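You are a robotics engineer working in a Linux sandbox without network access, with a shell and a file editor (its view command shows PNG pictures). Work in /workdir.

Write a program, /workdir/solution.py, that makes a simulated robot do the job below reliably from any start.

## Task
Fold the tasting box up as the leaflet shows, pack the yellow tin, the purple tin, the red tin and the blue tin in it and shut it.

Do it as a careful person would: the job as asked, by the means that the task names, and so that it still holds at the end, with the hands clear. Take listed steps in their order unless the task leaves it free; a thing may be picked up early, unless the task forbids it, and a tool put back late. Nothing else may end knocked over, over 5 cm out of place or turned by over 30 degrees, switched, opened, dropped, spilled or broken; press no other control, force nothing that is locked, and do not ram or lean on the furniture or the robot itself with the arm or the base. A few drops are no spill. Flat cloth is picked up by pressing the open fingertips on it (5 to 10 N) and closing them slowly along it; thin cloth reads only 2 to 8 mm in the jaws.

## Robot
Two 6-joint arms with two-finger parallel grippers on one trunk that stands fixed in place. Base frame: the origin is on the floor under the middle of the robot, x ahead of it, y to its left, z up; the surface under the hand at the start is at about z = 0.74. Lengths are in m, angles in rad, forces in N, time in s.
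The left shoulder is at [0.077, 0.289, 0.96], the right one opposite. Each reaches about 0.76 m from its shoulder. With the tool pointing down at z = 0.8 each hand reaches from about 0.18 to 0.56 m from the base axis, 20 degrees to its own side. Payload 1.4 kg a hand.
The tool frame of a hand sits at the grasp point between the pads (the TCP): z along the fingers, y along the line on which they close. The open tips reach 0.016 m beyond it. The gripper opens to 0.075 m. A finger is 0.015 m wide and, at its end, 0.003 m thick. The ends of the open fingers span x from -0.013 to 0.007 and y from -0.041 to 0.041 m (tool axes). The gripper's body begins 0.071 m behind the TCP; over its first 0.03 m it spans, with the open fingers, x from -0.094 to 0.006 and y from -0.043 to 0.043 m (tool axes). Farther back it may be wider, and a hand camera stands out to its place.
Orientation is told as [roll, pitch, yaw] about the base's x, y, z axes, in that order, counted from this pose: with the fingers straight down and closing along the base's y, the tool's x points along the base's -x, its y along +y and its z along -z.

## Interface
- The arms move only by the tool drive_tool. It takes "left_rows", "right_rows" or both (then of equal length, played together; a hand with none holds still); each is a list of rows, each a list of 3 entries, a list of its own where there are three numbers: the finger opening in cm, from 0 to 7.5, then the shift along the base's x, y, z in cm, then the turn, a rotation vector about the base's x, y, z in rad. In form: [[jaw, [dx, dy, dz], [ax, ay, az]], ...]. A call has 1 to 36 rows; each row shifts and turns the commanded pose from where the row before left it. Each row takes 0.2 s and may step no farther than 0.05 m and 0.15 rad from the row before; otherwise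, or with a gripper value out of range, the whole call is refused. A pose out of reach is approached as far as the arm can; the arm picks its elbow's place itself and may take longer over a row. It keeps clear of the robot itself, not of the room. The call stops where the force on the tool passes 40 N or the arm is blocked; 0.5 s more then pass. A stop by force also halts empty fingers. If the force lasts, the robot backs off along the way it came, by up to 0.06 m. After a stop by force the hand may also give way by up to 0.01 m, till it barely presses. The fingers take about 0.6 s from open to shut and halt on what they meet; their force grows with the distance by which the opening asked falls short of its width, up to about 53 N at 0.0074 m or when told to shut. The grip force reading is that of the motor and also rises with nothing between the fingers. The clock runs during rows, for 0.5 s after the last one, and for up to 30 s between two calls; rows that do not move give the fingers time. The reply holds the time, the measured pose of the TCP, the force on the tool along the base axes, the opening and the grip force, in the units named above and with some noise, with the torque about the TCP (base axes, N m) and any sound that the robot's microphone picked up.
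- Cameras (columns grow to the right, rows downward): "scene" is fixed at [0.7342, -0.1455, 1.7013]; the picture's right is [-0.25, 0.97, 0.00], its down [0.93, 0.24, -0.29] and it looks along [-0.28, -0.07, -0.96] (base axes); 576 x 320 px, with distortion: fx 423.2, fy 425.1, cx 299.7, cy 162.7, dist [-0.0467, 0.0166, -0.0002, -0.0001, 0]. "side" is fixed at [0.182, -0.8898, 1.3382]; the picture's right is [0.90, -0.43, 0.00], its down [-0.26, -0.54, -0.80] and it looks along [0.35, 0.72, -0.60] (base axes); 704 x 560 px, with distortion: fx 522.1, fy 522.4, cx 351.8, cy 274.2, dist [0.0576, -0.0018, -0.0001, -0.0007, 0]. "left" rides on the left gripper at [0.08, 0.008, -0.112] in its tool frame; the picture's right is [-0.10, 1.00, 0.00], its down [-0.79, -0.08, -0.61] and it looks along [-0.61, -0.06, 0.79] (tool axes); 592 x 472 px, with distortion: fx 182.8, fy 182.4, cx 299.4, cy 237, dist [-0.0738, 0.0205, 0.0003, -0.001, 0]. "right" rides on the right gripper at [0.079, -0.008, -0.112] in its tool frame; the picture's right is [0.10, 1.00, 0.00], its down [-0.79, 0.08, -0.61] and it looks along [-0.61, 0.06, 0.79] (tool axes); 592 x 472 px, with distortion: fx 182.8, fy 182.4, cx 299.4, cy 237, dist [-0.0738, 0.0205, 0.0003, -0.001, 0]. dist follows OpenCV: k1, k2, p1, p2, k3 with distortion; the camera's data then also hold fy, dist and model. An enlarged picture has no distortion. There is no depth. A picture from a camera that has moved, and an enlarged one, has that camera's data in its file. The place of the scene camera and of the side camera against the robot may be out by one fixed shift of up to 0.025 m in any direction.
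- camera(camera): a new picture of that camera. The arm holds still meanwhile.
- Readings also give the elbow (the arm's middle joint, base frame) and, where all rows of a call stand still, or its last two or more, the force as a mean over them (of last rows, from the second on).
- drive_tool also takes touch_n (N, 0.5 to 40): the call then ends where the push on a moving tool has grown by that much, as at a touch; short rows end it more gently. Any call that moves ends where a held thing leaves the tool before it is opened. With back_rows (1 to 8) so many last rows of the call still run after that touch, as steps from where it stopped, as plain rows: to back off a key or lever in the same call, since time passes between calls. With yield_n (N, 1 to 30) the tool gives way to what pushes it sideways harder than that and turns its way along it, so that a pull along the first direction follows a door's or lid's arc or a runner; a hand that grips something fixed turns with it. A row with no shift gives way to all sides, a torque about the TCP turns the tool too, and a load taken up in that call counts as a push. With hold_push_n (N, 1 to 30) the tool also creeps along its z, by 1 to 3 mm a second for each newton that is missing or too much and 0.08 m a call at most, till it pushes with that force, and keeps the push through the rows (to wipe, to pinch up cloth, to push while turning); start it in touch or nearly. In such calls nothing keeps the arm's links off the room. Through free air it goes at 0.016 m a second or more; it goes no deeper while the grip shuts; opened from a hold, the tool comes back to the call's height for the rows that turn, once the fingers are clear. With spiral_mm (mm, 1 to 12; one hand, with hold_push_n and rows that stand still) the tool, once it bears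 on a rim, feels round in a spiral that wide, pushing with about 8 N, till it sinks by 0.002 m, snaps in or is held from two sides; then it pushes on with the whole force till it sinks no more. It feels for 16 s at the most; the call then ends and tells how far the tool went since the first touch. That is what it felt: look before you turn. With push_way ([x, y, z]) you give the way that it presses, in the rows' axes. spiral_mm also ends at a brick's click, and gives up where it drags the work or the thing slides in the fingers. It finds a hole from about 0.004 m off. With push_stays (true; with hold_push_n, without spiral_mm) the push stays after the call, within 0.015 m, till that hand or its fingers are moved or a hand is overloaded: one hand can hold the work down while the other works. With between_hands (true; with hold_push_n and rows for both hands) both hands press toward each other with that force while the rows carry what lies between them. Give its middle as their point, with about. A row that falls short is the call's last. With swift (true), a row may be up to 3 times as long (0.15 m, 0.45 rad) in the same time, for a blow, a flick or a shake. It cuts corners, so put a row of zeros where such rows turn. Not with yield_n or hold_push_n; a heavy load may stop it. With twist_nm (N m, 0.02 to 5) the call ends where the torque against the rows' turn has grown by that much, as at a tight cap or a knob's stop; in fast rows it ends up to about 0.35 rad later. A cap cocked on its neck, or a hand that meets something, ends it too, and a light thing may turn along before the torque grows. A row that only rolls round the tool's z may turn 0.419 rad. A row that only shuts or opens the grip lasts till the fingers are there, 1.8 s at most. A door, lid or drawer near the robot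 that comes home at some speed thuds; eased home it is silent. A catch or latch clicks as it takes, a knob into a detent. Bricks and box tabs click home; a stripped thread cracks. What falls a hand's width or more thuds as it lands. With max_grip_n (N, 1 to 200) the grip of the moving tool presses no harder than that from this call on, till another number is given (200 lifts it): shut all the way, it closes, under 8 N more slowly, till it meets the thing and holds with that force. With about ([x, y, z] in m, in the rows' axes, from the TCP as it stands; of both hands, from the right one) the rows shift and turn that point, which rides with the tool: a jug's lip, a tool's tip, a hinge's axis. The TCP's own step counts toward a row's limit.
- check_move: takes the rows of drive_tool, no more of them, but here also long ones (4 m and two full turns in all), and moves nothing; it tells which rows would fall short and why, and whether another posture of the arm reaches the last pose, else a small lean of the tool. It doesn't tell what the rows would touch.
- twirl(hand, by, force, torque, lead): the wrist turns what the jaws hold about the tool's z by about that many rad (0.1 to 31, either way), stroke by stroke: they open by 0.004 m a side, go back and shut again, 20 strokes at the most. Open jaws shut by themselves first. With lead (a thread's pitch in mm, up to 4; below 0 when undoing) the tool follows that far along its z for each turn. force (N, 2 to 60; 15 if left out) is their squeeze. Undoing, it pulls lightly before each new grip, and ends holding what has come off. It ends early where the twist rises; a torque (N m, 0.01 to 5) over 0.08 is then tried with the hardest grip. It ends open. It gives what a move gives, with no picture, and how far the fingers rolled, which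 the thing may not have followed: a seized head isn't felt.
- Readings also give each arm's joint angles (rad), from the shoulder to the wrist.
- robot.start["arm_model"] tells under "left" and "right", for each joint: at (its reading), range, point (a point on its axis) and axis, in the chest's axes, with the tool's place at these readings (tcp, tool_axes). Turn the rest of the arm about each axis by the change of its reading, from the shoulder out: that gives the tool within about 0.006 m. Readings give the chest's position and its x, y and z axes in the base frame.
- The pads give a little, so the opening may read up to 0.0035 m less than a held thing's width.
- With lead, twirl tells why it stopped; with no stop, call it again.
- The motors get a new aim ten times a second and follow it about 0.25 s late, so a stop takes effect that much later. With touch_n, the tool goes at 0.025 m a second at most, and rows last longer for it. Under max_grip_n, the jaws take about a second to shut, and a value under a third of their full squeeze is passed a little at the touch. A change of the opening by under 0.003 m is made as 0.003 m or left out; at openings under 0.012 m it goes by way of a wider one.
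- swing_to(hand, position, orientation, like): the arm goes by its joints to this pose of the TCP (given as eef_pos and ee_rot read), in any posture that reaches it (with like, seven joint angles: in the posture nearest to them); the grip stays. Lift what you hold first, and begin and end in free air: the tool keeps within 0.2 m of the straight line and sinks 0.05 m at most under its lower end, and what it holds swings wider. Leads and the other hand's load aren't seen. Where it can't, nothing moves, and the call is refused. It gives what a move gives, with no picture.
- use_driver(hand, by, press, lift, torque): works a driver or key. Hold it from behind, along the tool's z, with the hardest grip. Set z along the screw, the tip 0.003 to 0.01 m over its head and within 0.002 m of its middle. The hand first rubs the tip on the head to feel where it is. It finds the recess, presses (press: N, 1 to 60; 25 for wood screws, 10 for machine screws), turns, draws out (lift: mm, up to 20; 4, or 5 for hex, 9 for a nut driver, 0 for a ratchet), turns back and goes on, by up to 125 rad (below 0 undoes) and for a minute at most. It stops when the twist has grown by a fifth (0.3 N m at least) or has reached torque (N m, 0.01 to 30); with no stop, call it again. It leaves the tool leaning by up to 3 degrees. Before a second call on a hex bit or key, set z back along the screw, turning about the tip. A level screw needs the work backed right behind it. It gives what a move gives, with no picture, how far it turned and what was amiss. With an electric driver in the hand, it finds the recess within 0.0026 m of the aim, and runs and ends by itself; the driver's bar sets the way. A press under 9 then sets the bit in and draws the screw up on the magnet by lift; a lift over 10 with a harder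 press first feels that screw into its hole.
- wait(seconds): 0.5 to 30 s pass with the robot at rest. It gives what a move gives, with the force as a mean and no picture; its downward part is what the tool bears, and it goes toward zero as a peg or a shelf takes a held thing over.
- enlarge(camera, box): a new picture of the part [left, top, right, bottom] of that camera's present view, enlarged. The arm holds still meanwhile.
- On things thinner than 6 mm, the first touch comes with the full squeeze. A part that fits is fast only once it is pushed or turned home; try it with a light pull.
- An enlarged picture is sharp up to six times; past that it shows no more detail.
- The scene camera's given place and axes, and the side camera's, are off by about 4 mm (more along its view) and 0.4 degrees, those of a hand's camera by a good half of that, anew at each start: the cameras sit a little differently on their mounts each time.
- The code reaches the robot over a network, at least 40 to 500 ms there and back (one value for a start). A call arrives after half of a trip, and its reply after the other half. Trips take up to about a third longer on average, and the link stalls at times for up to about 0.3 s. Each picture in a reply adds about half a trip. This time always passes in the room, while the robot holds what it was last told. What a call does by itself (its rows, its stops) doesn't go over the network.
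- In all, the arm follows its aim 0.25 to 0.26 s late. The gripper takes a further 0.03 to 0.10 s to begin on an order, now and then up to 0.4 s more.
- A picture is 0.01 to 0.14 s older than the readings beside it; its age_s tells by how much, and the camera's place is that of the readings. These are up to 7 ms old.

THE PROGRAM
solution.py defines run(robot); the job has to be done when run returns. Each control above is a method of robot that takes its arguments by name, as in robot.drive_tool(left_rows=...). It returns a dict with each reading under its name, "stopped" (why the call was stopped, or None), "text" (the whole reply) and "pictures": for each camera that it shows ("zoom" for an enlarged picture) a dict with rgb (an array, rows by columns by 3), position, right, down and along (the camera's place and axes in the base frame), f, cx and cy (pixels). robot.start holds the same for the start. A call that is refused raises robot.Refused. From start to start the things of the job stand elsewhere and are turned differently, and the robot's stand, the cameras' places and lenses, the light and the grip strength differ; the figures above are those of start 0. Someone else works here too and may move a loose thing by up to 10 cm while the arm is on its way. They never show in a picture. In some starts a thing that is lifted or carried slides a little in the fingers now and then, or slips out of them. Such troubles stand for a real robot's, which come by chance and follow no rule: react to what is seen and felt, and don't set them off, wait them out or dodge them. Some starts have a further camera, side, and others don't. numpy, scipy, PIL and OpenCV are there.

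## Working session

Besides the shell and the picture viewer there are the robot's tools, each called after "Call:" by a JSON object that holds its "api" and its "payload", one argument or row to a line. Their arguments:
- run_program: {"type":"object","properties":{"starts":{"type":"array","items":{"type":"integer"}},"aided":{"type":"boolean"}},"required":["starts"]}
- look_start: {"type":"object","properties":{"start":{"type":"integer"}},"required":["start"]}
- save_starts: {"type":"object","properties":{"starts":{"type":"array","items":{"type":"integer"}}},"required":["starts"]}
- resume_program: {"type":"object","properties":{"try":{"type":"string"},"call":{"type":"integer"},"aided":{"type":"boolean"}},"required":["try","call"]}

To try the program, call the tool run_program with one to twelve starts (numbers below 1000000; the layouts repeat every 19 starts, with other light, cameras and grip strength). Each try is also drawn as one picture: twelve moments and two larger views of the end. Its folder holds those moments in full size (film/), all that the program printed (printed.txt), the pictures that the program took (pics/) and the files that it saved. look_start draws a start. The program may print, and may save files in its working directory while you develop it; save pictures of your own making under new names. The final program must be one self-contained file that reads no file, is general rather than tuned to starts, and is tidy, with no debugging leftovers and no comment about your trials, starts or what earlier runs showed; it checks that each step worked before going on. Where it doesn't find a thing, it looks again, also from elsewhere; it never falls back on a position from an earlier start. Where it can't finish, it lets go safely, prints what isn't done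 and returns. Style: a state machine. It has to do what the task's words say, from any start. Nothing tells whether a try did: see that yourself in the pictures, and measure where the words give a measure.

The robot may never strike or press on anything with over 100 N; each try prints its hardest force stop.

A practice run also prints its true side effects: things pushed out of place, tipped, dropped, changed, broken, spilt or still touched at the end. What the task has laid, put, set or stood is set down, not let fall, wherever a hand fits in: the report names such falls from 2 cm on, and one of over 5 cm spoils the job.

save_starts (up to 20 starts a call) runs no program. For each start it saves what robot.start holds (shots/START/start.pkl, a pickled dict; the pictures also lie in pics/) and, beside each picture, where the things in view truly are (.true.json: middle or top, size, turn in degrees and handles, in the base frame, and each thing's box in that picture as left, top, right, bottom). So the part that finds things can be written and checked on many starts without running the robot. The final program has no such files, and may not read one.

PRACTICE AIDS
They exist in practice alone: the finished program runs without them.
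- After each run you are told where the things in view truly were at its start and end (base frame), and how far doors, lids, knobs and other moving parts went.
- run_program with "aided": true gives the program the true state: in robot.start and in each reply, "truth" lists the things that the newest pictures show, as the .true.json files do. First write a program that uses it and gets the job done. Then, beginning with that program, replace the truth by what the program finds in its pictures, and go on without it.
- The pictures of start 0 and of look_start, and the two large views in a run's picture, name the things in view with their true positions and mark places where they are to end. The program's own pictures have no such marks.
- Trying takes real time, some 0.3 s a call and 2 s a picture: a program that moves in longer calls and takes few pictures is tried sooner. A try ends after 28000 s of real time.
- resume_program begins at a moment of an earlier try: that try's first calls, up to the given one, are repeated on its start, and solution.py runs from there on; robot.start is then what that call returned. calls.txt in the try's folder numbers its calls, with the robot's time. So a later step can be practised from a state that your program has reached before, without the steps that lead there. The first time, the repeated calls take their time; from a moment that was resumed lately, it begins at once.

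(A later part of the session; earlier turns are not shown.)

```bash
cd /workdir && cat src/b_model.py src/f_poses.py src/i_job.py
```

```text
# ---------------------------------------------------------------- the box

CARD = 3 * MM


def mirrored(half):
    return half + [(u, -v) for u, v in reversed(half)]


def blank_panels():
    """name: (parent, a point of its crease, the way it points when flat, outline), in mm on the flat blank."""
    panels = {
        "base": (None, (0, 0), (1, 0), mirrored([(81.5, 81.5), (-81.5, 81.5)])),
        "front wall": ("base", (81.5, 0), (1, 0), mirrored([(131.5, 83), (81.5, 83)])),
        "wall top": ("front wall", (131.5, 0), (1, 0), mirrored([(138.5, 78.5), (131.5, 78.5)])),
        "inner wall": ("wall top", (138.5, 0), (1, 0), mirrored([(186.5, 75.7), (138.5, 78.5)])),
        "back wall": ("base", (-81.5, 0), (-1, 0), mirrored([(-81.5, 81.5), (-131.5, 81.5)])),
        "lid": ("back wall", (-131.5, 0), (-1, 0), mirrored([(-131.5, 77.5), (-284.5, 77.5)])),
        "tuck": ("lid", (-284.5, 0), (-1, 0), mirrored([(-284.5, 72), (-327.3, 61)])),
    }
    for hand, s in (("right ", 1), ("left ", -1)):
        for name, parent, (u, v), (du, dv), outline in [
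            ("side", "base", (0, 81.5), (0, 1), [(78.2, 81.5), (78.2, 131.5), (-78.3, 131.5), (-78.3, 81.5)]),
            ("front ear", hand + "side", (78.2, 106), (1, 0), [(138, 84.3), (138, 119), (118.5, 129.3), (78.2, 129.3), (78.2, 84.3)]),
            ("back ear", hand + "side", (-78.3, 106), (-1, 0),
             [(-78.3, 84.3), (-78.3, 129.5), (-115, 129.5), (-135.5, 119.5), (-135.5, 84.3)]),
            ("wing", "lid", (-222, 77.5), (0, 1),
             [(-138, 77.5), (-140.7, 86.3), (-147, 95.5), (-157, 104.6), (-170, 112.8), (-184, 119), (-262.5, 119), (-278, 77.5)]),
            ("tab", "inner wall", (186.5, 44), (1, 0), [(189.3, 26.7), (189.3, 61.7), (186.5, 61.7), (186.5, 26.7)]),
        ]:
            panels[hand + name] = (parent, (u, s * v), (du, s * dv), [(a, s * b) for a, b in outline[::s]])
    return panels


class Panel:
    """A convex piece of the blank, with points along its rim."""

    def __init__(self, name, parent, crease, out, outline):
        self.name, self.parent = name, parent
        self.crease, self.out = np.array([*crease, 1.5]) * MM, np.array([*out, 0.0])
        self.corners = np.c_[outline, np.full(len(outline), 1.5)] * MM
        edges = np.roll(self.corners, -1, axis=0) - self.corners
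        lengths = np.linalg.norm(edges, axis=1)
        self.normals = np.cross(edges / lengths[:, None], Z)
        self.limits = np.sum(self.normals * self.corners, axis=1)
        counts = (lengths / (5 * MM)).astype(int)
        self.rim = np.vstack([c + np.outer((np.arange(n) + 0.5) / max(n, 1), e) for c, e, n in zip(self.corners, edges, counts)])
        self.rim_normals = np.repeat(self.normals, counts, axis=0)


PANELS = [Panel(name, *data) for name, data in blank_panels().items()]
PANEL = {panel.name: panel for panel in PANELS}
NAMES = list(PANEL)


def carried_by(name):
    """A panel and all that hangs on it."""
    names = [name]
    for panel in PANELS:
        if panel.parent in names:
            names.append(panel.name)
    return names


CARRIES = np.array([[other in carried_by(name) and name != "base" for other in NAMES] for name in NAMES])


class Box:
    """Where the box lies and how it is folded; u points to its front wall, v to its right side."""

    def __init__(self, x, y, yaw, folds=None):
        self.centre, self.yaw = np.array([x, y, TABLE]), yaw
        self.u, self.v = heading(yaw), heading(yaw + np.pi / 2)
        self.folds = {panel.name: 0.0 for panel in PANELS} | (folds or {})

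    def at(self, u, v, z=0.0):
        """The point with these box coordinates (mm)."""
        return self.centre + (u * self.u + v * self.v + z * Z) * MM

    def place(self, x, y, yaw):
        return Box(x, y, yaw, self.folds)

    def folded(self, folds):
        return Box(*self.centre[:2], self.yaw, self.folds | folds)

    def toward(self, other, share):
        return self.place(*(self.centre + share * (other.centre - self.centre))[:2], self.yaw + share * wrap(other.yaw - self.yaw))

    def distance(self, other):
        return np.linalg.norm(other.centre - self.centre), abs(wrap(other.yaw - self.yaw))

    def frames(self):
        """For each panel (R, t) that takes points of the flat blank to the base frame."""
        frames = {None: (np.column_stack([self.u, self.v, Z]), self.centre)}
        for panel in PANELS:
            R, t = frames[panel.parent]
            fold = turn(self.folds[panel.name] * np.cross(panel.out, Z))
            frames[panel.name] = (R @ fold, t + R @ (panel.crease - fold @ panel.crease))
        return frames

    def point(self, name, u, v, z=1.5):
        """Where a point of a panel (mm on the flat blank) is now."""
        R, t = self.frames()[name]
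        return R @ np.array([u, v, z]) * MM + t

    def rims(self):
        """Points along the rims of all panels."""
        frames = self.frames()
        return np.vstack([np.vstack([panel.corners, panel.rim[::3]]) @ frames[panel.name][0].T + frames[panel.name][1] for panel in PANELS])

    def hit(self, eye, points):
        """How far along the way from eye to each of the points (1 is at the point) the card is met first."""
        first, frames = np.full(len(points), np.inf), self.frames()
        for panel in PANELS:
            R, t = frames[panel.name]
            start, ways = (eye - t) @ R, (points - eye) @ R
            share = (1.5 * MM - start[2]) / np.where(np.abs(ways[:, 2]) < 1e-9, 1e-9, ways[:, 2])
            inside = ((start + share[:, None] * ways) @ panel.normals.T < panel.limits + 0.8 * MM).all(axis=1)
            first = np.where(inside & (share > 0), np.minimum(first, share), first)
        return first

    def gap(self, balls, names=NAMES):
        """The least distance between these balls and the named panels."""
        frames, least = self.frames(), np.inf
        for name in names:
            R, t = frames[name]
            local = (balls[:, :3] - t) @ R
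            beside = np.maximum((local @ PANEL[name].normals.T - PANEL[name].limits).max(axis=1), 0)
            least = min(least, (np.hypot(beside, local[:, 2] - CARD / 2) - CARD / 2 - balls[:, 3]).min())
        return least


# ---------------------------------------------------------------- poses of the hands

LEVEL = -2.5 * DEG
FLAPS = {"right side": (0, 81.5, 50, 1), "left side": (0, -81.5, 50, -1), "inner wall": (134, 10, 52.5, 1),
         "tuck": (-284.5, 0, 42.8, -1)}
PUSHING_GAP = 0.055


def crease_moment(angle):
    """N m that a crease as wide as the box needs to bend to this angle for the first time."""
    return 0.35 * min(angle, 7 * DEG + 0.42 * angle)


def leaning(box, arm, lean):
    """Axes of a hand that closes along the box and leans toward its own end of it by lean (degrees)."""
    return tool_axes(box.u, -np.cos(lean * DEG) * Z - np.sin(lean * DEG) * arm.side * box.u)


def fingertips(box, arm, place, lean):
    """The pose of such a hand with the middle of its tips at a place (mm) of the box."""
    return Pose.of_tip(box.at(*place), leaning(box, arm, lean))


def astride(box, inner, lean, gap):
    """The pose of the left hand over the front wall, open by gap, with its inner fingertip at (u, z); all in mm."""
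    R = tool_axes(box.u, -np.cos(lean * DEG) * Z - np.sin(lean * DEG) * box.u)
    return Pose.of_tip(box.at(inner[0], 0, inner[1]) + R[:, 1] * gap * MM / 2, R)


class Crease:
    """A crease that lies on the table, as a hand straddles it: one finger inside it, the other beyond its flap."""

    def __init__(self, box, name):
        u, v, length, self.flip = FLAPS[name]
        self.box, self.place, self.length = box, box.at(u, v), length * MM
        self.out = PANEL[name].out[0] * box.u + PANEL[name].out[1] * box.v

    def pose(self, inside, height, roll, gap):
        """The inner fingertip stands inside the crease by inside; roll lifts the outer finger."""
        R = turn(roll * np.cross(self.out, Z)) @ tool_axes(self.flip * self.out)
        return Pose.of_tip(self.place - inside * self.out + height * Z + R[:, 1] * self.flip * gap / 2, R)

    def read(self, pose, gap):
        """The inside, height and roll of a pose."""
        tip = pose.tip - pose.R[:, 1] * self.flip * gap / 2 - self.place
        return -tip @ self.out, tip[2], np.arcsin(pose.R[2, 1] * self.flip)

    def finger(self, gap, share=1.0):
        """The inner fingertip in tool axes, or a point that share of the way from the middle to it."""
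        return np.array([0, -self.flip * share * gap / 2, TIP])

    def pushing(self, inside, over):
        """The pose of the right hand with its outer fingertip that far inside a side's crease and over its middle."""
        R = tool_axes(self.flip * self.out, np.sin(25 * DEG) * self.box.u - np.cos(25 * DEG) * Z)
        outer = self.place - 0.015 * self.box.u - inside * self.out + (over + CARD / 2) * Z
        return Pose.of_tip(outer - R[:, 1] * self.flip * PUSHING_GAP / 2, R)

    def reached(self, pose):
        """The inside and over of such a pose."""
        tip = pose.p + pose.R @ self.finger(PUSHING_GAP, -1) - self.place
        return np.array([-tip @ self.out, tip[2] - CARD / 2])

    @staticmethod
    def face(radius, angle):
        """The inside and over of a point on the flap's outer face."""
        return np.array([-radius * np.cos(angle) - CARD / 2 * np.sin(angle), radius * np.sin(angle) - CARD / 2 * np.cos(angle)])


def flap_hold(box, name, angle, flip, lean):
    """The pose of a hand that pinches an ear or a wing at this angle by its rim; it leans toward the flap's end by lean."""
    panel = PANEL[name]
    up, (F, t) = PANEL[panel.parent].out, box.folded({name: angle}).frames()[name]
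    out, high = (0.033 - 0.018 * np.tan(lean), 0.007) if "ear" in name else (0.030, 0.028)
    return Pose.of_tip(F @ (panel.crease + out * panel.out + high * up) + t, F @ tool_axes(flip * Z, -up - np.tan(lean) * panel.out))


def tuck_hold(box):
    """The pose of the right hand as it pinches the tuck from the side."""
    (F, t), panel = box.frames()["tuck"], PANEL["tuck"]
    return Pose.of_tip(F @ (panel.crease + 0.018 * panel.out) + t, F @ tool_axes(Z, -panel.out - Y))


def corner_hold(box, opened, tuck):
    """The left hand astride the tuck's crease, a fingertip on either face, when the lid is open by opened; and its gap."""
    box = box.folded({"lid": np.pi - box.folds["back wall"] - opened, "tuck": tuck})
    upper, lower = box.point("lid", -258.5, 0, 0), box.point("tuck", -310.5, 0, 0)
    closing = unit(lower - upper)
    return Pose.of_tip((upper + lower) / 2, tool_axes(closing, np.cross(box.v, closing))), np.linalg.norm(lower - upper)


def tin_hold(arm, place, yaw, lean):
    """The pose of a hand round a tin; yaw counts from the arm's plane, and the hand leans back toward the arm."""
    ahead = heading(np.arctan2(*(place - arm.root)[1::-1]) + yaw)
    R = tool_axes(np.cross(Z, ahead), np.sin(lean) * ahead - np.cos(lean) * Z)
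    return Pose.of_tip(place + 0.02 * Z + 0.009 * R[:, 2], R)


def gap_to_tins(balls, places):
    least = np.inf
    for place in places:
        beside = np.maximum(np.linalg.norm(balls[:, :2] - place[:2], axis=1) - TIN_RADIUS, 0)
        least = min(least, (np.hypot(beside, np.maximum(balls[:, 2] - place[2] - TIN_HEIGHT, 0)) - balls[:, 3]).min())
    return least


# ---------------------------------------------------------------- where the box has to lie

STAGES = ("right side", "left side", "back ears", "front ears", "front wall", "lid")
WORK, LID_WORK = (0.355, -0.07, 86 * DEG), (0.355, 0.06, 76 * DEG)
HOLDS = {"right side": ((27, 0, 3), 42), "left side": ((27, 45, 3), 42), "back ears": ((55, 40, 3), 35),
         "front ears": ((-32, 15, 3), 20), "front wall": ((-30, 15, 3), 20)}


def stage_poses(body, box, stage):
    """What a stage asks of the arms: (arm, gap, ways), where any one way, a list of poses, will do."""
    left, right = body.arms
    if stage == "lid":
        tuck = Crease(box, "tuck")
        under = [fingertips(box, right, (u, 0, z), lean) for u, z, lean in ((-342, 0, 42), (-342, 65, 40), (-200, 150, 52))]
        return [(right, OPEN, [[tuck.pose(0.019, CARD, roll, OPEN) for roll in (LEVEL, 38 * DEG)]]), (right, 0, [under]),
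                (left, 0, [[astride(box, (63, 39), 0, 30)]])]
    worker, holder = (left, right) if stage.startswith("front") else (right, left)
    needs = [(holder, 0, [[fingertips(box, holder, *HOLDS[stage])]])]
    if stage.endswith("side"):
        crease = Crease(box, stage)
        return needs + [(right, OPEN, [[crease.pose(0.019, CARD, roll, OPEN) for roll in (LEVEL, 23 * DEG)]]),
                        (right, PUSHING_GAP, [[crease.pushing(-0.06, 0), crease.pushing(-0.06, 0.05), crease.pushing(0.03, 0.015)]])]
    if stage.endswith("ears"):
        box = box.folded({"left side": 86 * DEG, "right side": 86 * DEG})
        for hand in ("left", "right"):
            name = "%s %s" % (hand, stage[:-1])
            needs.append((worker, 0.02, [[flap_hold(box, name, angle * DEG, flip, lean * DEG) for angle in (15, 80, 147)]
                                         for flip in (1, -1) for lean in (0, 15)]))
        return needs
    sweep = [astride(box, *step) for step in (((198, 1), 36, 0), ((150, 36), 48, 0), ((66, 89), 55, 50), ((52, 23), 0, 36))]
    inner = [Crease(box, "inner wall").pose(0.016, CARD, roll, OPEN) for roll in (LEVEL, 38 * DEG)]
    return needs + [(left, 0.03, [sweep]), (right, OPEN, [inner])]


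def stage_ease(body, table, box, stage):
    """How well the box lies for a stage: within reach, borne by the table and clear of the leaflet; ample from 1 on."""
    raised = [side for side in STAGES[:2] if STAGES.index(side) < STAGES.index(stage)]
    box = Box(*box.centre[:2], box.yaw, {side: 90 * DEG for side in raised})
    borne = table.margin(box.at(0, 62 if stage == "right side" else 42)) / 0.02
    least = min(1.3, borne, table.gap(np.pad(box.rims(), ((0, 0), (0, 1)))).min() / 0.012)
    for arm, gap, ways in stage_poses(body, box, stage):
        best = -np.inf
        for way in ways:
            if best < least:
                best = max(best, min(min(arm.ease(pose, gap), table.gap(arm.balls(pose, gap)).min() / 0.012) for pose in way))
        least = min(least, best)
    return least


def plan_berths(body, table):
    """For each stage the place of the box; it stays where it is from stage to stage as far as that serves."""
    boxes = [Box(x, y, yaw * DEG) for x in np.arange(0.315, 0.39, 0.01) for y in np.arange(-0.115, -0.03, 0.015)
             for yaw in (82, 86, 90, 94)]
    merits = np.array([[stage_ease(body, table, box, stage) for box in boxes] for stage in STAGES])
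    places = np.array([[*box.centre[:2], 0.2 * box.yaw] for box in boxes])
    apart = np.linalg.norm(places[:, None] - places, axis=2)
    costs = (1.3 - merits) ** 2 + 2 * np.linalg.norm(places - np.multiply(WORK, [1, 1, 0.2]), axis=1)
    moves = 0.7 * (apart > 0) + 3 * apart
    for index in range(len(STAGES) - 2, -1, -1):
        costs[index] += (costs[index + 1] + moves * (3 if STAGES[index + 1] == "lid" else 1)).min(axis=1)
    chosen, berths = costs[0].argmin(), {}
    for stage, cost in zip(STAGES, costs):
        chosen = (cost + moves[chosen] * (3 if stage == "lid" else 1)).argmin()
        berths[stage] = (*boxes[chosen].centre[:2], boxes[chosen].yaw)
    return berths


# ---------------------------------------------------------------- the job

class State(enum.Enum):
    SURVEY = "finding the blank and the tins"
    RIGHT_SIDE = "raising the right side"
    LEFT_SIDE = "raising the left side"
    BACK_EARS = "folding the back ears in"
    FRONT_EARS = "folding the front ears in"
    FRONT_WALL = "folding the front wall over and locking it"
    PACK = "packing the tins"
    LID = "raising the back wall and the lid"
    WINGS = "folding the wings in"
    TUCK = "folding the tuck in"
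    SHUT = "shutting the lid"
    DONE = "done"


SPOTS = {"yellow": (-33, -33), "purple": (-33, 33), "red": (29, -33), "blue": (29, 33)}
SURVEYS = [((0.29, 0.2, 0.9), (0.31, -0.2, 0.9)), ((0.24, 0.36, 0.93), (0.27, -0.4, 0.93)), ((0.4, 0.2, 0.92), (0.38, -0.12, 0.92))]
ATTEMPTS = 4


class Job(Folder):
    """The state machine: each state does one step, checks it and gives the next state."""

    def __init__(self, robot):
        super().__init__(robot)
        self.state, self.failures = State.SURVEY, dict.fromkeys(State, 0)

    def run(self):
        while self.state is not State.DONE:
            try:
                self.state = getattr(self, self.state.name.lower())()
            except Trouble as trouble:
                self.failures[self.state] += 1
                self.let_go()
                if self.failures[self.state] >= ATTEMPTS * (2 if self.state in (State.RIGHT_SIDE, State.PACK) else 1):
                    states = list(State)
                    print("Stopped: %s. Not done: %s." % (trouble, "; ".join(each.value for each in states[states.index(self.state):-1])))
                    return
                self.take_stock()
        print("The box is folded, packed and shut.")

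    def take_stock(self):
        """After trouble: the box may have moved, and the creases in hand may stand anyhow."""
        if self.state is State.SURVEY:
            return
        loose = {State.RIGHT_SIDE: carried_by("right side"), State.LEFT_SIDE: carried_by("left side"),
                 State.BACK_EARS: ("left back ear", "right back ear"), State.FRONT_EARS: ("left front ear", "right front ear"),
                 State.FRONT_WALL: FRONT, State.PACK: ()}.get(self.state, carried_by("back wall"))
        self.eyes.belief.moved(0.01, 3 * DEG)
        self.expect(20, dict.fromkeys(loose))
        for arm in (None, self.left, self.right):
            self.eyes.look(arm)
            self.eyes.follow_tins()
        if self.state in (State.RIGHT_SIDE, State.LEFT_SIDE):
            self.berths = plan_berths(self.body, self.table)

    def survey(self):
        views, found = [], False
        self.eyes.belief.forget(Belief.BOX, [0.02, 0.02, 0.1])
        for places in [None] + SURVEYS:
            for arm, place in zip(self.body.arms, places or ()):
                self.travel(arm, Pose(place, DOWN), OPEN).go()
            for arm in (None, self.right, self.left):
                found = self.eyes.look(arm, *(() if found else (0.24, 64 * DEG))) or found
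                self.eyes.spot_tins(self.eyes.seen, TINS if arm is not self.right else set(TINS) - set(self.tins))
                views.append(self.eyes.seen)
            if places and found and len(self.tins) == len(TINS):
                break
        if not found:
            raise Trouble("the blank is not in sight")
        if len(self.tins) < len(TINS):
            self.seek_tins(set(TINS) - set(self.tins))
        self.table = Table([self.eyes.belief.placed(view) for view in views], self.box, list(self.tins.values()))
        self.berths = plan_berths(self.body, self.table)
        return State.RIGHT_SIDE

    def side(self, name):
        self.make_room(name)
        self.travel(self.left, fingertips(self.box, self.left, (200, 0, 130), 20)).go()
        for flap in STAGES[:2] if self.berths["left side"] == self.berths[name] else (name,):
            if self.fold(flap) <= 7:
                self.lift_flap(flap, 23)
        for top in (158, 163):
            if self.fold(name) < 87:
                self.raise_side(name, top)
        if self.fold(name) < 80:
            raise Trouble("the %s does not stay up" % name)

    def right_side(self):
        self.side("right side")
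        return State.LEFT_SIDE

    def left_side(self):
        self.side("left side")
        return State.BACK_EARS

    def ears(self, stage, arm):
        holder, names = self.body.other(arm), ["%s %s" % (hand, stage[:-1]) for hand in ("left", "right")]
        self.make_room(stage)
        self.hover(arm)
        self.hover(holder, OPEN)
        self.see(holder)
        self.hold_down(holder, stage, 18)
        for name in names:
            for top in (147, 153):
                if self.fold(name) < 78:
                    self.fold_ear(arm, name, top * DEG)
        self.lift_off(holder)
        if min(self.fold(name) for name in names) < 70:
            raise Trouble("the %s do not stay in" % stage)

    def back_ears(self):
        self.ears("back ears", self.right)
        return State.FRONT_EARS

    def front_ears(self):
        self.ears("front ears", self.left)
        return State.FRONT_WALL

    def front_wall(self):
        self.make_room("front wall")
        if sum(self.fold(name) for name in FRONT) < 10:
            self.rest(self.left)
            self.lift_flap("inner wall", 38)
        self.hold_down(self.right, "front wall", 25)
        clicks = self.body.clicks
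        for along in (0, 40, -40) if self.roll_front() else ():
            if along == 0 or self.body.clicks < clicks + 2:
                self.press_wall_top(along)
        self.lift_off(self.right)
        if self.body.clicks < clicks + 2:
            self.expect(20, dict.fromkeys(FRONT, 60))
            raise Trouble("the tabs did not click home")
        self.expect(0.5, dict.fromkeys(FRONT + ("left side", "right side", "left front ear", "right front ear"), 90))
        self.hover(self.left, OPEN)
        self.see(self.left)
        return State.PACK

    def packed(self, colour):
        return colour in self.tins and np.linalg.norm((self.tins[colour] - self.box.at(*SPOTS[colour]))[:2]) < 0.013

    def pack(self):
        self.rest(self.right)
        for colour, spot in SPOTS.items():
            for _ in range(3):
                if self.packed(colour):
                    break
                if colour not in self.tins:
                    self.seek_tins([colour])
                if self.plan_carry(colour, self.box.at(*spot, 3))[0] < 0:
                    self.park(colour, self.needed_room("lid"))
                self.carry(colour, lambda: self.box.at(*spot, 3), 0.072)
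        self.travel(self.left, fingertips(self.box, self.left, (10, 0, 120), 10), OPEN).go(max_grip_n=FULL_GRIP)
        self.see(self.left)
        self.eyes.spot_tins(self.eyes.seen, TINS, 0.4)
        if not all(self.packed(colour) for colour in TINS):
            raise Trouble("not all tins are in their places")
        self.tins.clear()
        return State.LID

    def lid(self):
        self.slide(self.berths["lid"])
        self.hold_front()
        if self.fold("back wall") + self.fold("lid") < 8:
            self.lift_flap("tuck", 38)
        if self.fold("back wall") + self.fold("lid") < 48:
            self.raise_lid()
        if self.fold("back wall") + self.fold("lid") < 48:
            raise Trouble("the lid does not stay up")
        return State.WINGS

    def lid_berth(self):
        return max(LID_WORK[0], self.table.near + 0.068), *LID_WORK[1:]

    def wings(self):
        self.slide(self.lid_berth())
        self.hold_front()
        for name in ("left wing", "right wing"):
            for least in (86, 84, 80):
                if self.fold(name) < least:
                    self.fold_wing(name)
            if self.fold(name) < 78:
                raise Trouble("the %s does not stay in" % name)
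        return State.TUCK

    def tuck(self):
        self.slide(self.lid_berth())
        self.press_front()
        for least in (44, 40):
            if self.fold("tuck") < least:
                self.fold_tuck()
        if self.fold("tuck") < 35:
            raise Trouble("the tuck does not stay in")
        return State.SHUT

    def shut(self):
        self.slide(self.lid_berth())
        self.press_front()
        self.raise_back()
        self.bring_lid_over()
        self.tuck_in()
        self.expect(3, {"back wall": 88, "tuck": 86})
        self.expect(15, {"lid": 90})
        self.rest(self.right)
        self.see(self.left)
        if self.fold("back wall") + self.fold("lid") < 173:
            raise Trouble("the lid does not stay shut")
        self.rest(self.left)
        return State.DONE


def run(robot):
    Job(robot).run()
```

```bash
cd /workdir && cat src/g_hands.py dev/dbg.py; cat dev/fw.sh
```

```text
# ---------------------------------------------------------------- getting about, and moving things

RESTS = {"left": Pose([0.27, 0.3, 0.92], DOWN), "right": Pose([0.3, -0.44, 0.92], DOWN)}
TIN_GRIP, FULL_GRIP, NARROW = 31, 200, 0.058
SLIDING = 0.35


class Hands:
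    """Moves that all steps use."""

    def __init__(self, robot):
        self.body = Body(robot)
        self.left, self.right = self.body.arms
        self.eyes, self.table, self.berths, self.held = Eyes(self.body), None, {}, None
        self.tins = self.eyes.tins

    @property
    def box(self):
        return self.eyes.box

    def expect(self, doubt, angles):
        """These creases should now stand at about these angles (degrees; None for where they were)."""
        for name, angle in angles.items():
            self.eyes.belief.expect(name, self.box.folds[name] / DEG if angle is None else angle, doubt)

    def fold(self, name):
        return self.box.folds[name] / DEG

    def see(self, arm, leeway=0.025):
        """Looks at the box with a hand's camera, or else with the scene camera; it has to be where it was."""
        before = self.box
        if not (self.eyes.look(arm) or self.eyes.look()):
            raise Trouble("the box is not in sight")
        self.eyes.follow_tins()
        shift, yaw = before.distance(self.box)
        if shift > leeway or yaw > 8 * leeway:
            raise Trouble("the box has moved")

    def clearance(self, arm, pose, jaw, above=0.0):
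        """The least distance from an arm at a pose to all else, without its parts that are lower than above."""
        balls, other = arm.balls(pose, jaw), self.body.other(arm)
        balls = balls[balls[:, 2] - balls[:, 3] > TABLE + above] if above else balls
        least = min(gap_between(balls, other.balls(other.aim, other.jaw)), gap_to_tins(balls, self.tins.values()),
                    0.02 * arm.ease(pose, jaw) + 0.015, (balls[:, 2] - balls[:, 3]).min() - TABLE)
        return min(least, self.box.gap(balls), self.table.gap(balls).min()) if self.table else least

    def travel(self, arm, aim, jaw=None):
        """Queues the clearest of some ways to aim."""
        jaw = arm.jaw if jaw is None else jaw

        def way(lift):
            stops = [arm.aim] + [arm.eased(pose.shifted(lift * Z)) for pose in (arm.aim, aim) if lift] + [aim]
            return [pose for start, end in zip(stops, stops[1:]) for pose in arm.joint_path(start, end)]

        best = (np.inf, way(0))
        for lift in (0, 0.03, 0.06, 0.1, 0.15):
            if best[0] > lift / 10 and all(arm.margin(arm.eased(pose.shifted(lift * Z))) > 0 for pose in (arm.aim, aim)):
                poses = way(lift)
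                cost = lift / 10 + sum(max(0, 1 - self.clearance(arm, pose, jaw) / 0.02) ** 2 for pose in poses[:-1])
                best = min(best, (cost, poses), key=lambda pair: pair[0])
        return arm.follow(best[1], jaw)

    def hover(self, arm, jaw=None):
        """Takes a hand over its end of the box."""
        self.travel(arm, fingertips(self.box, arm, (130 * arm.side, 0, 118), 13), jaw).go(max_grip_n=FULL_GRIP)

    def rest(self, arm):
        if max(arm.aim.distance(RESTS[arm.name])) > 0.01:
            self.travel(arm, RESTS[arm.name], OPEN).go(max_grip_n=FULL_GRIP)

    @staticmethod
    def land(arm, pose, press, point=TIP * Z):
        arm.to(pose, speed=0.016).to(push=-press * Z, point=point).go()

    @staticmethod
    def lift_off(arm):
        arm.to(push=0).to(arm.aim.back(0.02)).rise(0.06).go()

    def hold_down(self, arm, stage, press):
        pose = fingertips(self.box, arm, *HOLDS[stage])
        self.travel(arm, pose.shifted(0.09 * Z), 0).go(max_grip_n=FULL_GRIP)
        arm.to(pose.shifted(0.009 * Z), speed=0.08).go()
        self.land(arm, pose, press)
        miss = arm.now.tip - arm.aim.tip
        if miss[2] > 0.015:
            raise Trouble("the %s hand met something over the base" % arm.name)
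        arm.by(miss * [0.5, 0.5, 0])

    def let_go(self):
        """Sets down what is held, and takes both hands off the work."""
        for arm in self.body.arms:
            arm.relax()
        if self.held:
            self.set_down()
        for arm in (self.right, self.left):
            try:
                arm.to(jaw=min(OPEN, arm.gap + 0.012), rows=4)
                if self.clearance(arm, arm.aim, arm.jaw) < 0.02:
                    away = np.clip(0.05 - gap_to_trunk(arm.balls(arm.aim, arm.jaw)), 0, 0.02) * X
                    arm.to(arm.eased(arm.aim.back(0.06).shifted(away)), speed=0.06)
                arm.go(max_grip_n=FULL_GRIP)
                for _ in range(2):
                    self.rest(arm)
                    if arm.read.distance(arm.sent)[0] > 0.008:
                        arm.give_up()
            except Trouble:
                arm.relax()

    # ------------------------------------------------------------ tins

    def holds_tin(self):
        return 0.028 < self.left.gap < 0.054 and self.left.grip > 8

    def set_down(self):
        """Lowers the tin in the left hand onto what is under it."""
        left, self.held = self.left, None
        try:
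            while self.holds_tin() and left.aim.tip[2] > TABLE + 0.008 and (left.now.tip - left.aim.tip)[2] < 0.005:
                left.by(-min(0.012, left.aim.tip[2] - TABLE - 0.007) * Z, speed=0.02).go()
        except Trouble:
            left.relax()

    def tin_yaw(self, colour, place, lean, jaw):
        """The merit and the yaw of the best hold round a tin at a place."""
        others = [each for name, each in self.tins.items() if name != colour]
        best = (-np.inf, 0.0)
        for yaw in np.array(sorted(range(-110, 111, 10), key=abs)) * DEG:
            pose, cost = tin_hold(self.left, place, yaw, lean), 0.05 * abs(yaw)
            merit = min(1, self.left.ease(pose, jaw), self.left.ease(pose.shifted(0.072 * Z), jaw)) if 1 - cost > best[0] else -np.inf
            if merit - cost > max(best[0], -1):
                balls = self.left.balls(pose, jaw)
                merit = min(merit, (self.table.gap(balls).min() - 0.005) / 0.012, gap_to_tins(balls, others) / 0.012,
                            self.box.gap(balls) / 0.011, ((balls[:, 2] - balls[:, 3]).min() - TABLE) / 0.008)
            best = max(best, (merit - cost, yaw))
        return best

    def plan_carry(self, colour, goal):
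        """The merit of the best way to take a tin to a goal, with the hand's lean and its first and last yaw."""
        best = (-np.inf, 0.0, 0.0, 0.0)
        for lean in np.array(sorted(range(-30, 51, 5), key=abs)) * DEG:
            cost = 0.3 * abs(lean)
            if 1 - cost > best[0]:
                there, last = self.tin_yaw(colour, goal, lean, NARROW)
                if there - cost > best[0]:
                    here, first = self.tin_yaw(colour, self.tins[colour], lean, 0.07)
                    best = max(best, (min(here, there) - cost, lean, first, last))
        return best

    def seek_tins(self, colours):
        """Looks for tins, from one place after another."""
        missing = set(colours)
        for place in (None, (0.3, 0.25), (0.42, 0.16), (0.34, 0.02), (0.24, 0.36), (0.46, 0.3), (0.36, -0.1)):
            if place:
                self.travel(self.left, self.left.eased(Pose([*place, 0.92], DOWN)), OPEN).go(max_grip_n=FULL_GRIP)
            for camera in (None, self.left) if place else (None,):
                missing -= set(self.eyes.spot_tins(self.eyes.view(camera), missing))
                if not missing:
                    return
        raise Trouble("the %s tin is not in sight" % min(missing))

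    def pick(self, colour, goal):
        """Takes a tin up; gives the hand's lean, its yaw at the goal, and how much higher it holds the tin than meant."""
        left = self.left
        for _ in range(4):
            if colour not in self.tins:
                self.seek_tins([colour])
            planned = self.tins[colour]
            merit, lean, first, last = self.plan_carry(colour, goal)
            if merit < -0.6:
                raise Trouble("the %s tin is out of reach" % colour)
            grasp = tin_hold(left, planned, first, lean)
            self.travel(left, grasp.shifted(0.072 * Z), OPEN).to(grasp.shifted(0.04 * Z)).stay(0.4).go(max_grip_n=FULL_GRIP)
            if not self.eyes.spot_tins(self.eyes.view(left), [colour], 0.4):
                del self.tins[colour]
            elif np.linalg.norm(self.tins[colour] - planned) < 0.022:
                grasp = tin_hold(left, self.tins[colour], first, lean)
                left.to(grasp.shifted(0.035 * Z), rows=2).to(grasp, jaw=0.07, speed=0.05).go()
                if (left.now.tip - grasp.tip)[2] < 0.009:
                    left.clamp(TIN_GRIP)
                    if self.holds_tin():
                        self.held = self.tins.pop(colour)
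                        return lean, last, (left.now.tip - grasp.tip)[2]
                left.stay(0.6, jaw=OPEN).by(0.04 * Z)
            left.rise(0.03).go(max_grip_n=FULL_GRIP)
        raise Trouble("the %s tin could not be gripped" % colour)

    def carry(self, colour, goal, height):
        """Takes a tin to the place that goal gives, this high over the table."""
        left = self.left
        lean, yaw, higher = self.pick(colour, goal())

        def over(rise):
            return tin_hold(left, goal(), yaw, lean).shifted((higher + rise) * Z)

        left.by(height * Z, speed=0.08).swing(over(height - 0.003)).stay(0.4).go(carrying=True)
        if height > 0.06 and self.holds_tin():
            self.see(left, 0.03)
        left.to(over(height - 0.008), rows=2).to(over(0.009), speed=0.05).to(over(0), speed=0.016).to(push=-3 * Z)
        left.go(carrying=True)
        if not self.holds_tin():
            raise Trouble("the %s tin slipped" % colour)
        if (left.now.tip - left.aim.tip)[2] > 0.016:
            self.eyes.belief.moved(0.005)
            left.to(push=0).to(over(height - 0.003), speed=0.06).stay(0.4).go(carrying=True)
            self.see(left, 0.03)
            left.to(over(0.009), speed=0.05).to(over(0), speed=0.016).to(push=-3 * Z).go(carrying=True)
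        self.held, self.tins[colour] = None, goal()
        left.to(push=0, jaw=NARROW, rows=3).by(0.072 * Z, speed=0.07).go(max_grip_n=FULL_GRIP)
        self.eyes.spot_tins(self.eyes.view(left), [colour], 0.4)

    def needed_room(self, stage):
        """Balls over all that the box and the left hand will sweep from a stage on."""
        stages = STAGES[STAGES.index(stage):]
        stops = [self.box] + [self.box.place(*self.berths[each]) for each in stages]
        balls = [self.left.balls(pose, gap) for each, box in zip(stages, stops[1:])
                 for arm, gap, ways in stage_poses(self.body, box, each) if arm is self.left for way in ways for pose in way]
        for start, end in zip(stops, stops[1:]):
            for box in (start.toward(end, share) for share in np.linspace(0, 1, 2 + int(start.distance(end)[0] / 0.02))[1:]):
                outline = box.rims()
                balls += [np.pad(np.vstack([outline, (outline + box.centre) / 2]) * [1, 1, 0] + TABLE * Z, ((0, 0), (0, 1))),
                          self.left.balls(fingertips(box, self.left, (130, 0, 3), 25), 0)]
        return np.vstack(balls)

    def park(self, colour, needed):
        """Sets a tin down on the table where it is not in the way and can be taken again."""
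        places = square_grid(0.2, 0.0125) + [0.41, 0.25, TABLE]
        reach = np.linalg.norm((places - self.left.root)[:, :2], axis=1)
        spare = [self.table.margin(places) - 0.045, self.table.gap(np.pad(places, ((0, 0), (0, 1)))) - 0.065, 0.58 - reach, reach - 0.19,
                 [gap_to_tins(needed, [place]) - 0.024 for place in places],
                 [self.box.gap(np.array([[*place, TIN_RADIUS]])) - 0.02 for place in places]]
        spare += [np.linalg.norm(places - each, axis=1) - 0.075 for name, each in self.tins.items() if name != colour]
        costs = 0.15 * np.linalg.norm(places - self.tins[colour], axis=1) - np.minimum(np.min(spare, axis=0), 0.012) * 4
        best = (-np.inf, None)
        for _ in range(8):
            index = costs.argmin()
            if costs[index] < 0.12 and best[0] < 0.4:
                best = max(best, (self.plan_carry(colour, places[index])[0], index))
                costs[np.linalg.norm(places - places[index], axis=1) < 0.03] = np.inf
        if best[0] < -0.6:
            return False
        self.carry(colour, lambda: places[best[1]], 0.048)
        return True

    def clear_tins(self, stage):
        """Parks the tins that are in the way of a stage or the later ones."""
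        for _ in range(8):
            if len(self.tins) < len(TINS):
                self.seek_tins(set(TINS) - set(self.tins))
            needed = self.needed_room(stage)
            gaps = sorted((gap_to_tins(needed, [place]), colour) for colour, place in self.tins.items())
            if gaps[0][0] > 0.008:
                return
            self.rest(self.right)
            if not any(self.park(colour, needed) for gap, colour in gaps if gap <= 0.008):
                break
        raise Trouble("there is no room for the tins")

    # ------------------------------------------------------------ the box as a whole

    def drag_track(self, arm, goal, spots):
        """The merit and the poses of the best fingertip track along which a hand can draw the box to a goal."""
        boxes, best = [self.box.toward(goal, share) for share in np.linspace(0, 1, 9)], (-np.inf, None)
        for rank, (u, lean) in enumerate((u, lean) for lean in (10, 25, 40) for u in spots):
            track = [Pose.of_tip(box.at(u, 0, 3), leaning(boxes[4], arm, lean)) for box in boxes]
            merit = min(1, arm.room([track[0].shifted(0.05 * Z)] + track[::4]), self.clearance(arm, track[0], 0, 0.015) / 0.01,
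                        self.table.margin(np.array([track[0].tip, track[-1].tip])).min() / 0.02) - 0.02 * rank
            best = max(best, (merit, track), key=lambda pair: pair[0])
        return best

    def drag(self, goal):
        """Draws the box over the table under the fingertips of both hands, or of the right one where the left falls short."""
        left, right, press = self.left, self.right, 8
        self.travel(left, RESTS["left"].shifted(-0.08 * Y), 0).go(max_grip_n=FULL_GRIP)
        tracks = {right: self.drag_track(right, goal, (-170, -115, -230, -45))[1]}
        self.travel(right, tracks[right][0].shifted(0.07 * Z), 0).go(max_grip_n=FULL_GRIP)
        merit, track = self.drag_track(left, goal, (115, 150, 50) if self.fold("inner wall") < 5 else (115, 50))
        if merit > 0.1:
            tracks[left] = track
            self.travel(left, track[0].shifted(0.07 * Z)).go()
        else:
            goal = goal.place(*goal.centre[:2], self.box.yaw)
            tracks[right] = self.drag_track(right, goal, (-45, -115, 0))[1]
        for arm, track in tracks.items():
            arm.to(track[0].shifted(0.07 * Z)).to(track[0].shifted(0.01 * Z), speed=0.08)
        self.body.go()
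        for arm, track in tracks.items():
            arm.to(track[0], speed=0.016).to(push=-press * Z)
        self.body.go()
        rows = int(max(track[0].distance(track[1])[0] for track in tracks.values()) / 0.012) + 1
        for arm, track in tracks.items():
            miss, way = (arm.now.tip - track[0].tip) * [1, 1, 0], track[-1].tip - track[-2].tip
            pull = SLIDING * press * way / (np.linalg.norm(way) + 0.5 * MM)
            for pose in track[1:]:
                arm.to(pose.shifted(miss), push=pull - press * Z, rows=rows, speed=np.inf)
        self.eyes.belief.moved(0.008, 3 * DEG, (*goal.centre[:2], goal.yaw))
        self.body.go()
        for _ in range(2):
            for arm in tracks:
                arm.to(push=arm.push + arm.shortfall(2) * [1, 1, 0], rows=3)
            self.body.go()
        for arm in tracks:
            arm.to(arm.now, push=-2 * Z, rows=3).to(push=0).rise(0.1)
        self.body.go()
        self.see(left if left in tracks else right, np.inf)

    def make_room(self, stage):
        """Brings the box to its berth for a stage, with the tins out of the way."""
        for attempt in range(5):
            self.clear_tins(stage)
            goal = self.box.place(*self.berths[stage])
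            (shift, yaw), ease = self.box.distance(goal), stage_ease(self.body, self.table, self.box, stage)
            enough = min(0.6, stage_ease(self.body, self.table, goal, stage) - 0.2) - 0.15 * attempt
            if shift < 0.005 and yaw < 1.5 * DEG or ease > enough and shift < 0.016 + 0.003 * attempt and yaw < (4 + attempt) * DEG:
                return
            self.drag(goal)
        raise Trouble("the box could not be brought within reach")


# ---- development helpers
import pickle, sys, io, base64, time, zlib, traceback
np.set_printoptions(precision=3, suppress=True, linewidth=170)
OPT = dict(fix=False, until=None, probe=(), resume=None, quiet=False, tries=None)
J = [None]; _LOG = []
def log(*a, loud=False):
    line = ' '.join(map(str, a)); _LOG.append(line)
    if loud and not OPT['quiet']: print(line[:150])
    if not OPT['quiet']:
        with open('log.txt', 'a') as f: f.write(line + '\n')
def _where():
    f = sys._getframe(1); names = []
    while f:
        n = f.f_code.co_name
        if n[0] not in '_<' and n not in ('go', 'send', 'queue', 'to', 'follow', 'swing', 'by', 'stay', 'rise', 'look', 'view', 'see', 'drive_tool', 'clamp'): names.append(n)
        f = f.f_back
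    return '<'.join(names[:2]) if names[0] in ('land', 'travel', 'lift_off', 'hover', 'rest', 'swing_flap', 'step') else names[0]
def _short(k): return ''.join(w[0] for w in k.split())
def _names(T): return {t['name'].replace('tasting box ', '').replace('lid wing', 'wing').replace('lid flap', 'tuck'): t for t in T or []}
def probe(tag='', want=None):
    job = J[0]; th = {}; want = want or OPT.get('want') or ()
    for cam in ('scene', 'right', 'left'):
        th.update(_names(job.body.robot.camera(camera=cam).get('truth')))
        if all(w in map(_short, th) for w in want): break
    t = th.get('tasting box'); a = {_short(k): t_['now'] for k, t_ in th.items() if 'now' in t_}
    extra = ''
    if all(k in a for k in ('fw', 'wt', 'iw')) and 'iw' in want:
        f, w, i = np.cumsum([a['fw'], a['wt'], a['iw']]) * DEG; extra = 'tab u %.2f z %.2f' % (81.5 + 50 * np.cos(f) + 7 * np.cos(w) + 50.8 * np.cos(i), 1.5 + 50 * np.sin(f) + 7 * np.sin(w) + 50.8 * np.sin(i))
    log('      true', tag, ' '.join('%s=%.1f' % (k, v) for k, v in a.items() if (k in want if want else abs(v) > 0.6)), extra, t and '%s tilt %.0f' % (t['centre'][:2], t['tilt']))
_go = Body.go
def _loud_go(self, carrying=False, **options):
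    moving = [a for a in self.arms if a.steps]; where = _where()
    try:
        _go(self, carrying, **options)
    finally:
        b = J[0].box; A = np.array([b.u, b.v, Z]); f = lambda v: ','.join('%.0f' % x for x in v)
        log('%4.0f %s' % (self.reading['t'], where), *['%s g%.1f/%.0f at %s P %s F %s off %s' % (a.name[0].upper(), a.gap / MM, a.grip, f(A @ (a.now.tip - b.centre) / MM), f(A @ a.push), f(A @ a.force), f(A @ (a.now.tip - a.aim.tip) / MM)) for a in moving])
    if where.split('<')[-1] in OPT['probe']: probe()
Body.go = _loud_go
_send = Body.send
def _loud_send(self, *a):
    out = _send(self, *a); r = self.reading
    odd = [l[:110] for l in r['text'].split('\n') if l and not l.startswith(('left_', 'right_', 't:', 'chest', 'left joints', 'right joints', 'truth'))]
    if odd: log('   * t%.0f' % r['t'], *odd[:2])
    if r['stopped']:
        m = re.search(r'row (\d+)', r['stopped']); k = out[min(int(m[1]), len(out)) - 1] if m else out[-1]
        for arm, tr in a[0].items(): log('     stop', arm.name[0], 'cmd-read', (tr[k][0].p - arm.read.p) * 1000, turn_of(tr[k][0].R @ arm.read.R.T), 'F', arm.force, 'gap', arm.gap, arm.grip)
    elif OPT.get('drift'):
        for arm in a[0]:
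            if not arm.push.any(): log('     drift', arm.name[0], (arm.read.p - arm.sent.p) * 1000, turn_of(arm.read.R @ arm.sent.R.T))
    return out
Body.send = _loud_send
_queue = Arm.queue; _warned = [np.zeros(3)]
def _loud_queue(self, aim, jaw, push, point):
    _queue(self, aim, jaw, push, point)
    if np.linalg.norm(aim.tip - _warned[0]) < 0.015: return
    o = self.body.other(self); A = self.balls(aim, max(jaw, min(self.gap, 0.02))); job = J[0]
    g = dict(joint=self.margin(aim) / 10, trunk=gap_to_trunk(A[:HAND]) - 0.022, self=gap_between(A[:HAND], A[-5:]) - 0.036, other=gap_between(A, o.balls(o.aim, o.jaw)) - 0.008,
             leaflet=job.table.gap(A).min() - 0.004 if job.table else 1, tins=1 if _where() in ('pick', 'carry') else gap_to_tins(A, job.tins.values()) - 0.002)
    bad = {k: round(float(v) * 1000) for k, v in g.items() if v < 0}
    if bad: _warned[0] = aim.tip; log('!!', _where(), self.name[0], aim.tip, bad)
Arm.queue = _loud_queue
class _P(pickle.Pickler):
    def persistent_id(self, o):
        if isinstance(o, type) and globals().get(o.__name__) is o: return o.__name__
        if o is J[0].body.robot: return 'robot'
        if isinstance(o, View): return 'view'
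        if isinstance(o, State): return 'State.' + o.name
        if isinstance(o, dict) and 'rgb' in o: return 'view'
def freeze(job):
    f = io.BytesIO(); _P(f).dump(job); return zlib.compress(f.getvalue())
def thaw(blob, robot):
    class U(pickle.Unpickler):
        def persistent_load(self, n): return robot if n == 'robot' else None if n == 'view' else State[n[6:]] if n.startswith('State.') else globals()[n]
    return U(io.BytesIO(zlib.decompress(blob))).load()
def _picture(self, camera):
    r = self.body.robot.camera(camera=camera); self.truth = r.get('truth'); self.count = getattr(self, 'count', 0) + 1
    p = dict(r['pictures'][camera]); p['rgb'] = cv2.imencode('.png', p['rgb'])[1]
    pickle.dump(dict(cam=camera, picture=p, truth=self.truth, job=freeze(J[0]), where=_where()), open('look%03d.pkl' % self.count, 'wb'))
    return r['pictures'][camera]
Eyes.picture = _picture
def _report(self, arm, loose):
    b = self.box; th = _names(self.truth); t = th.get('tasting box')
    log('  look%d %s q%.2f' % (self.count, arm.name[0] if arm else 's', self.share), '%.3f %.3f %.0f' % (*b.centre[:2], b.yaw / DEG), 'err %.0f %.0f %.0f%s' % (*((b.centre - t['centre'])[:2] * 1000), wrap(b.yaw - (t['yaw'] - 90) * DEG) / DEG, ' tilt %.0f' % t['tilt'] if t['tilt'] else '') if t else '',
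        ' '.join('%s=%.0f~%.0f/%s' % (_short(k), b.folds[k] / DEG, self.belief.doubt(k) / DEG, '%.0f' % th[k]['now'] if k in th else '?') for k in b.folds if k != 'base' and (k in loose or k in th and abs(th[k]['now'] - b.folds[k] / DEG) > 4)))
_look = Eyes.look
def _loud_look(self, arm=None, *a, **k):
    loose = [n for n in NAMES if self.belief.doubt(n) > 3.5 * DEG]
    ok = _look(self, arm, *a, **k); _report(self, arm, loose)
    if OPT['fix']:
        for n, t in _names(self.truth).items():
            if 'now' in t and n in NAMES and abs(t['now'] - self.box.folds[n] / DEG) > 4: self.belief.expect(n, t['now'], 1.5)
    return ok
Eyes.look = _loud_look
_spot = Eyes.spot_tins
def _loud_spot(self, view, colours, *a):
    out = _spot(self, view, colours, *a); T = [t for t in self.truth or [] if t['name'] == 'tin']
    def near(p):
        t = min(T, key=lambda t: np.linalg.norm((p - t['centre'])[:2])); return 'err %.0f %.0f z%.3f tilt %.0f' % (*((p - t['centre'])[:2] * 1000), t['centre'][2], t['tilt'])
    if colours: log('  tins%d' % self.count, *['%s %s' % (c[0], '%.3f %.3f %s;' % (*out[c][:2], near(out[c]) if T else '') if c in out else '-;') for c in colours])
    return out
Eyes.spot_tins = _loud_spot
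class _Halt(Exception): pass
def _wrap_state(name):
    f = getattr(Job, name)
    def _state(self):
        if OPT['until'] == name or OPT['tries'] is not None and sum(self.failures.values()) > OPT['tries']: raise _Halt
        if not OPT['quiet']: open('save_%s_%d.bin' % (name, self.failures[self.state]), 'wb').write(freeze(self))
        log('== %s t%.1f cpu %.0f' % (name, self.body.reading['t'], time.process_time()))
        try: return f(self)
        except Trouble as e:
            log('TROUBLE %s t%.0f %s: %s' % (name, self.body.reading['t'], [fr.name for fr in traceback.extract_tb(e.__traceback__) if fr.name[0] != '_'][-3:], e), loud=True); raise
    setattr(Job, name, _state)
for _s in list(State)[:-1]: _wrap_state(_s.name.lower())
def run(robot):
    job = J[0] = thaw(base64.b64decode(OPT['resume']), robot) if OPT['resume'] else Job(robot); t0 = time.time()
    if OPT['resume']: job.failures = dict.fromkeys(State, 0)
    try: job.run()
    except _Halt: pass
    log('END %s t%.0f real %.0f cpu %.0f looks %d' % (job.state.name, job.body.reading['t'], time.time() - t0, time.process_time(), job.eyes.count), loud=True)
d=$(ls -d runs/* | tail -${1:-1} | head -1); grep -v drift $d/log.txt | sed -n '/seat_tabs/,$p' | sed 's/ R g.*//; s/\[.*tilt 0//' | grep -v "stop l" | awk '/^      true/{printf " |%s",substr($0,11); next}{printf "\n%s",substr($0,1,66)}' | head -${2:-22}; echo; grep -B2 -A4 "stop r" $d/log.txt | cut -c1-130
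```

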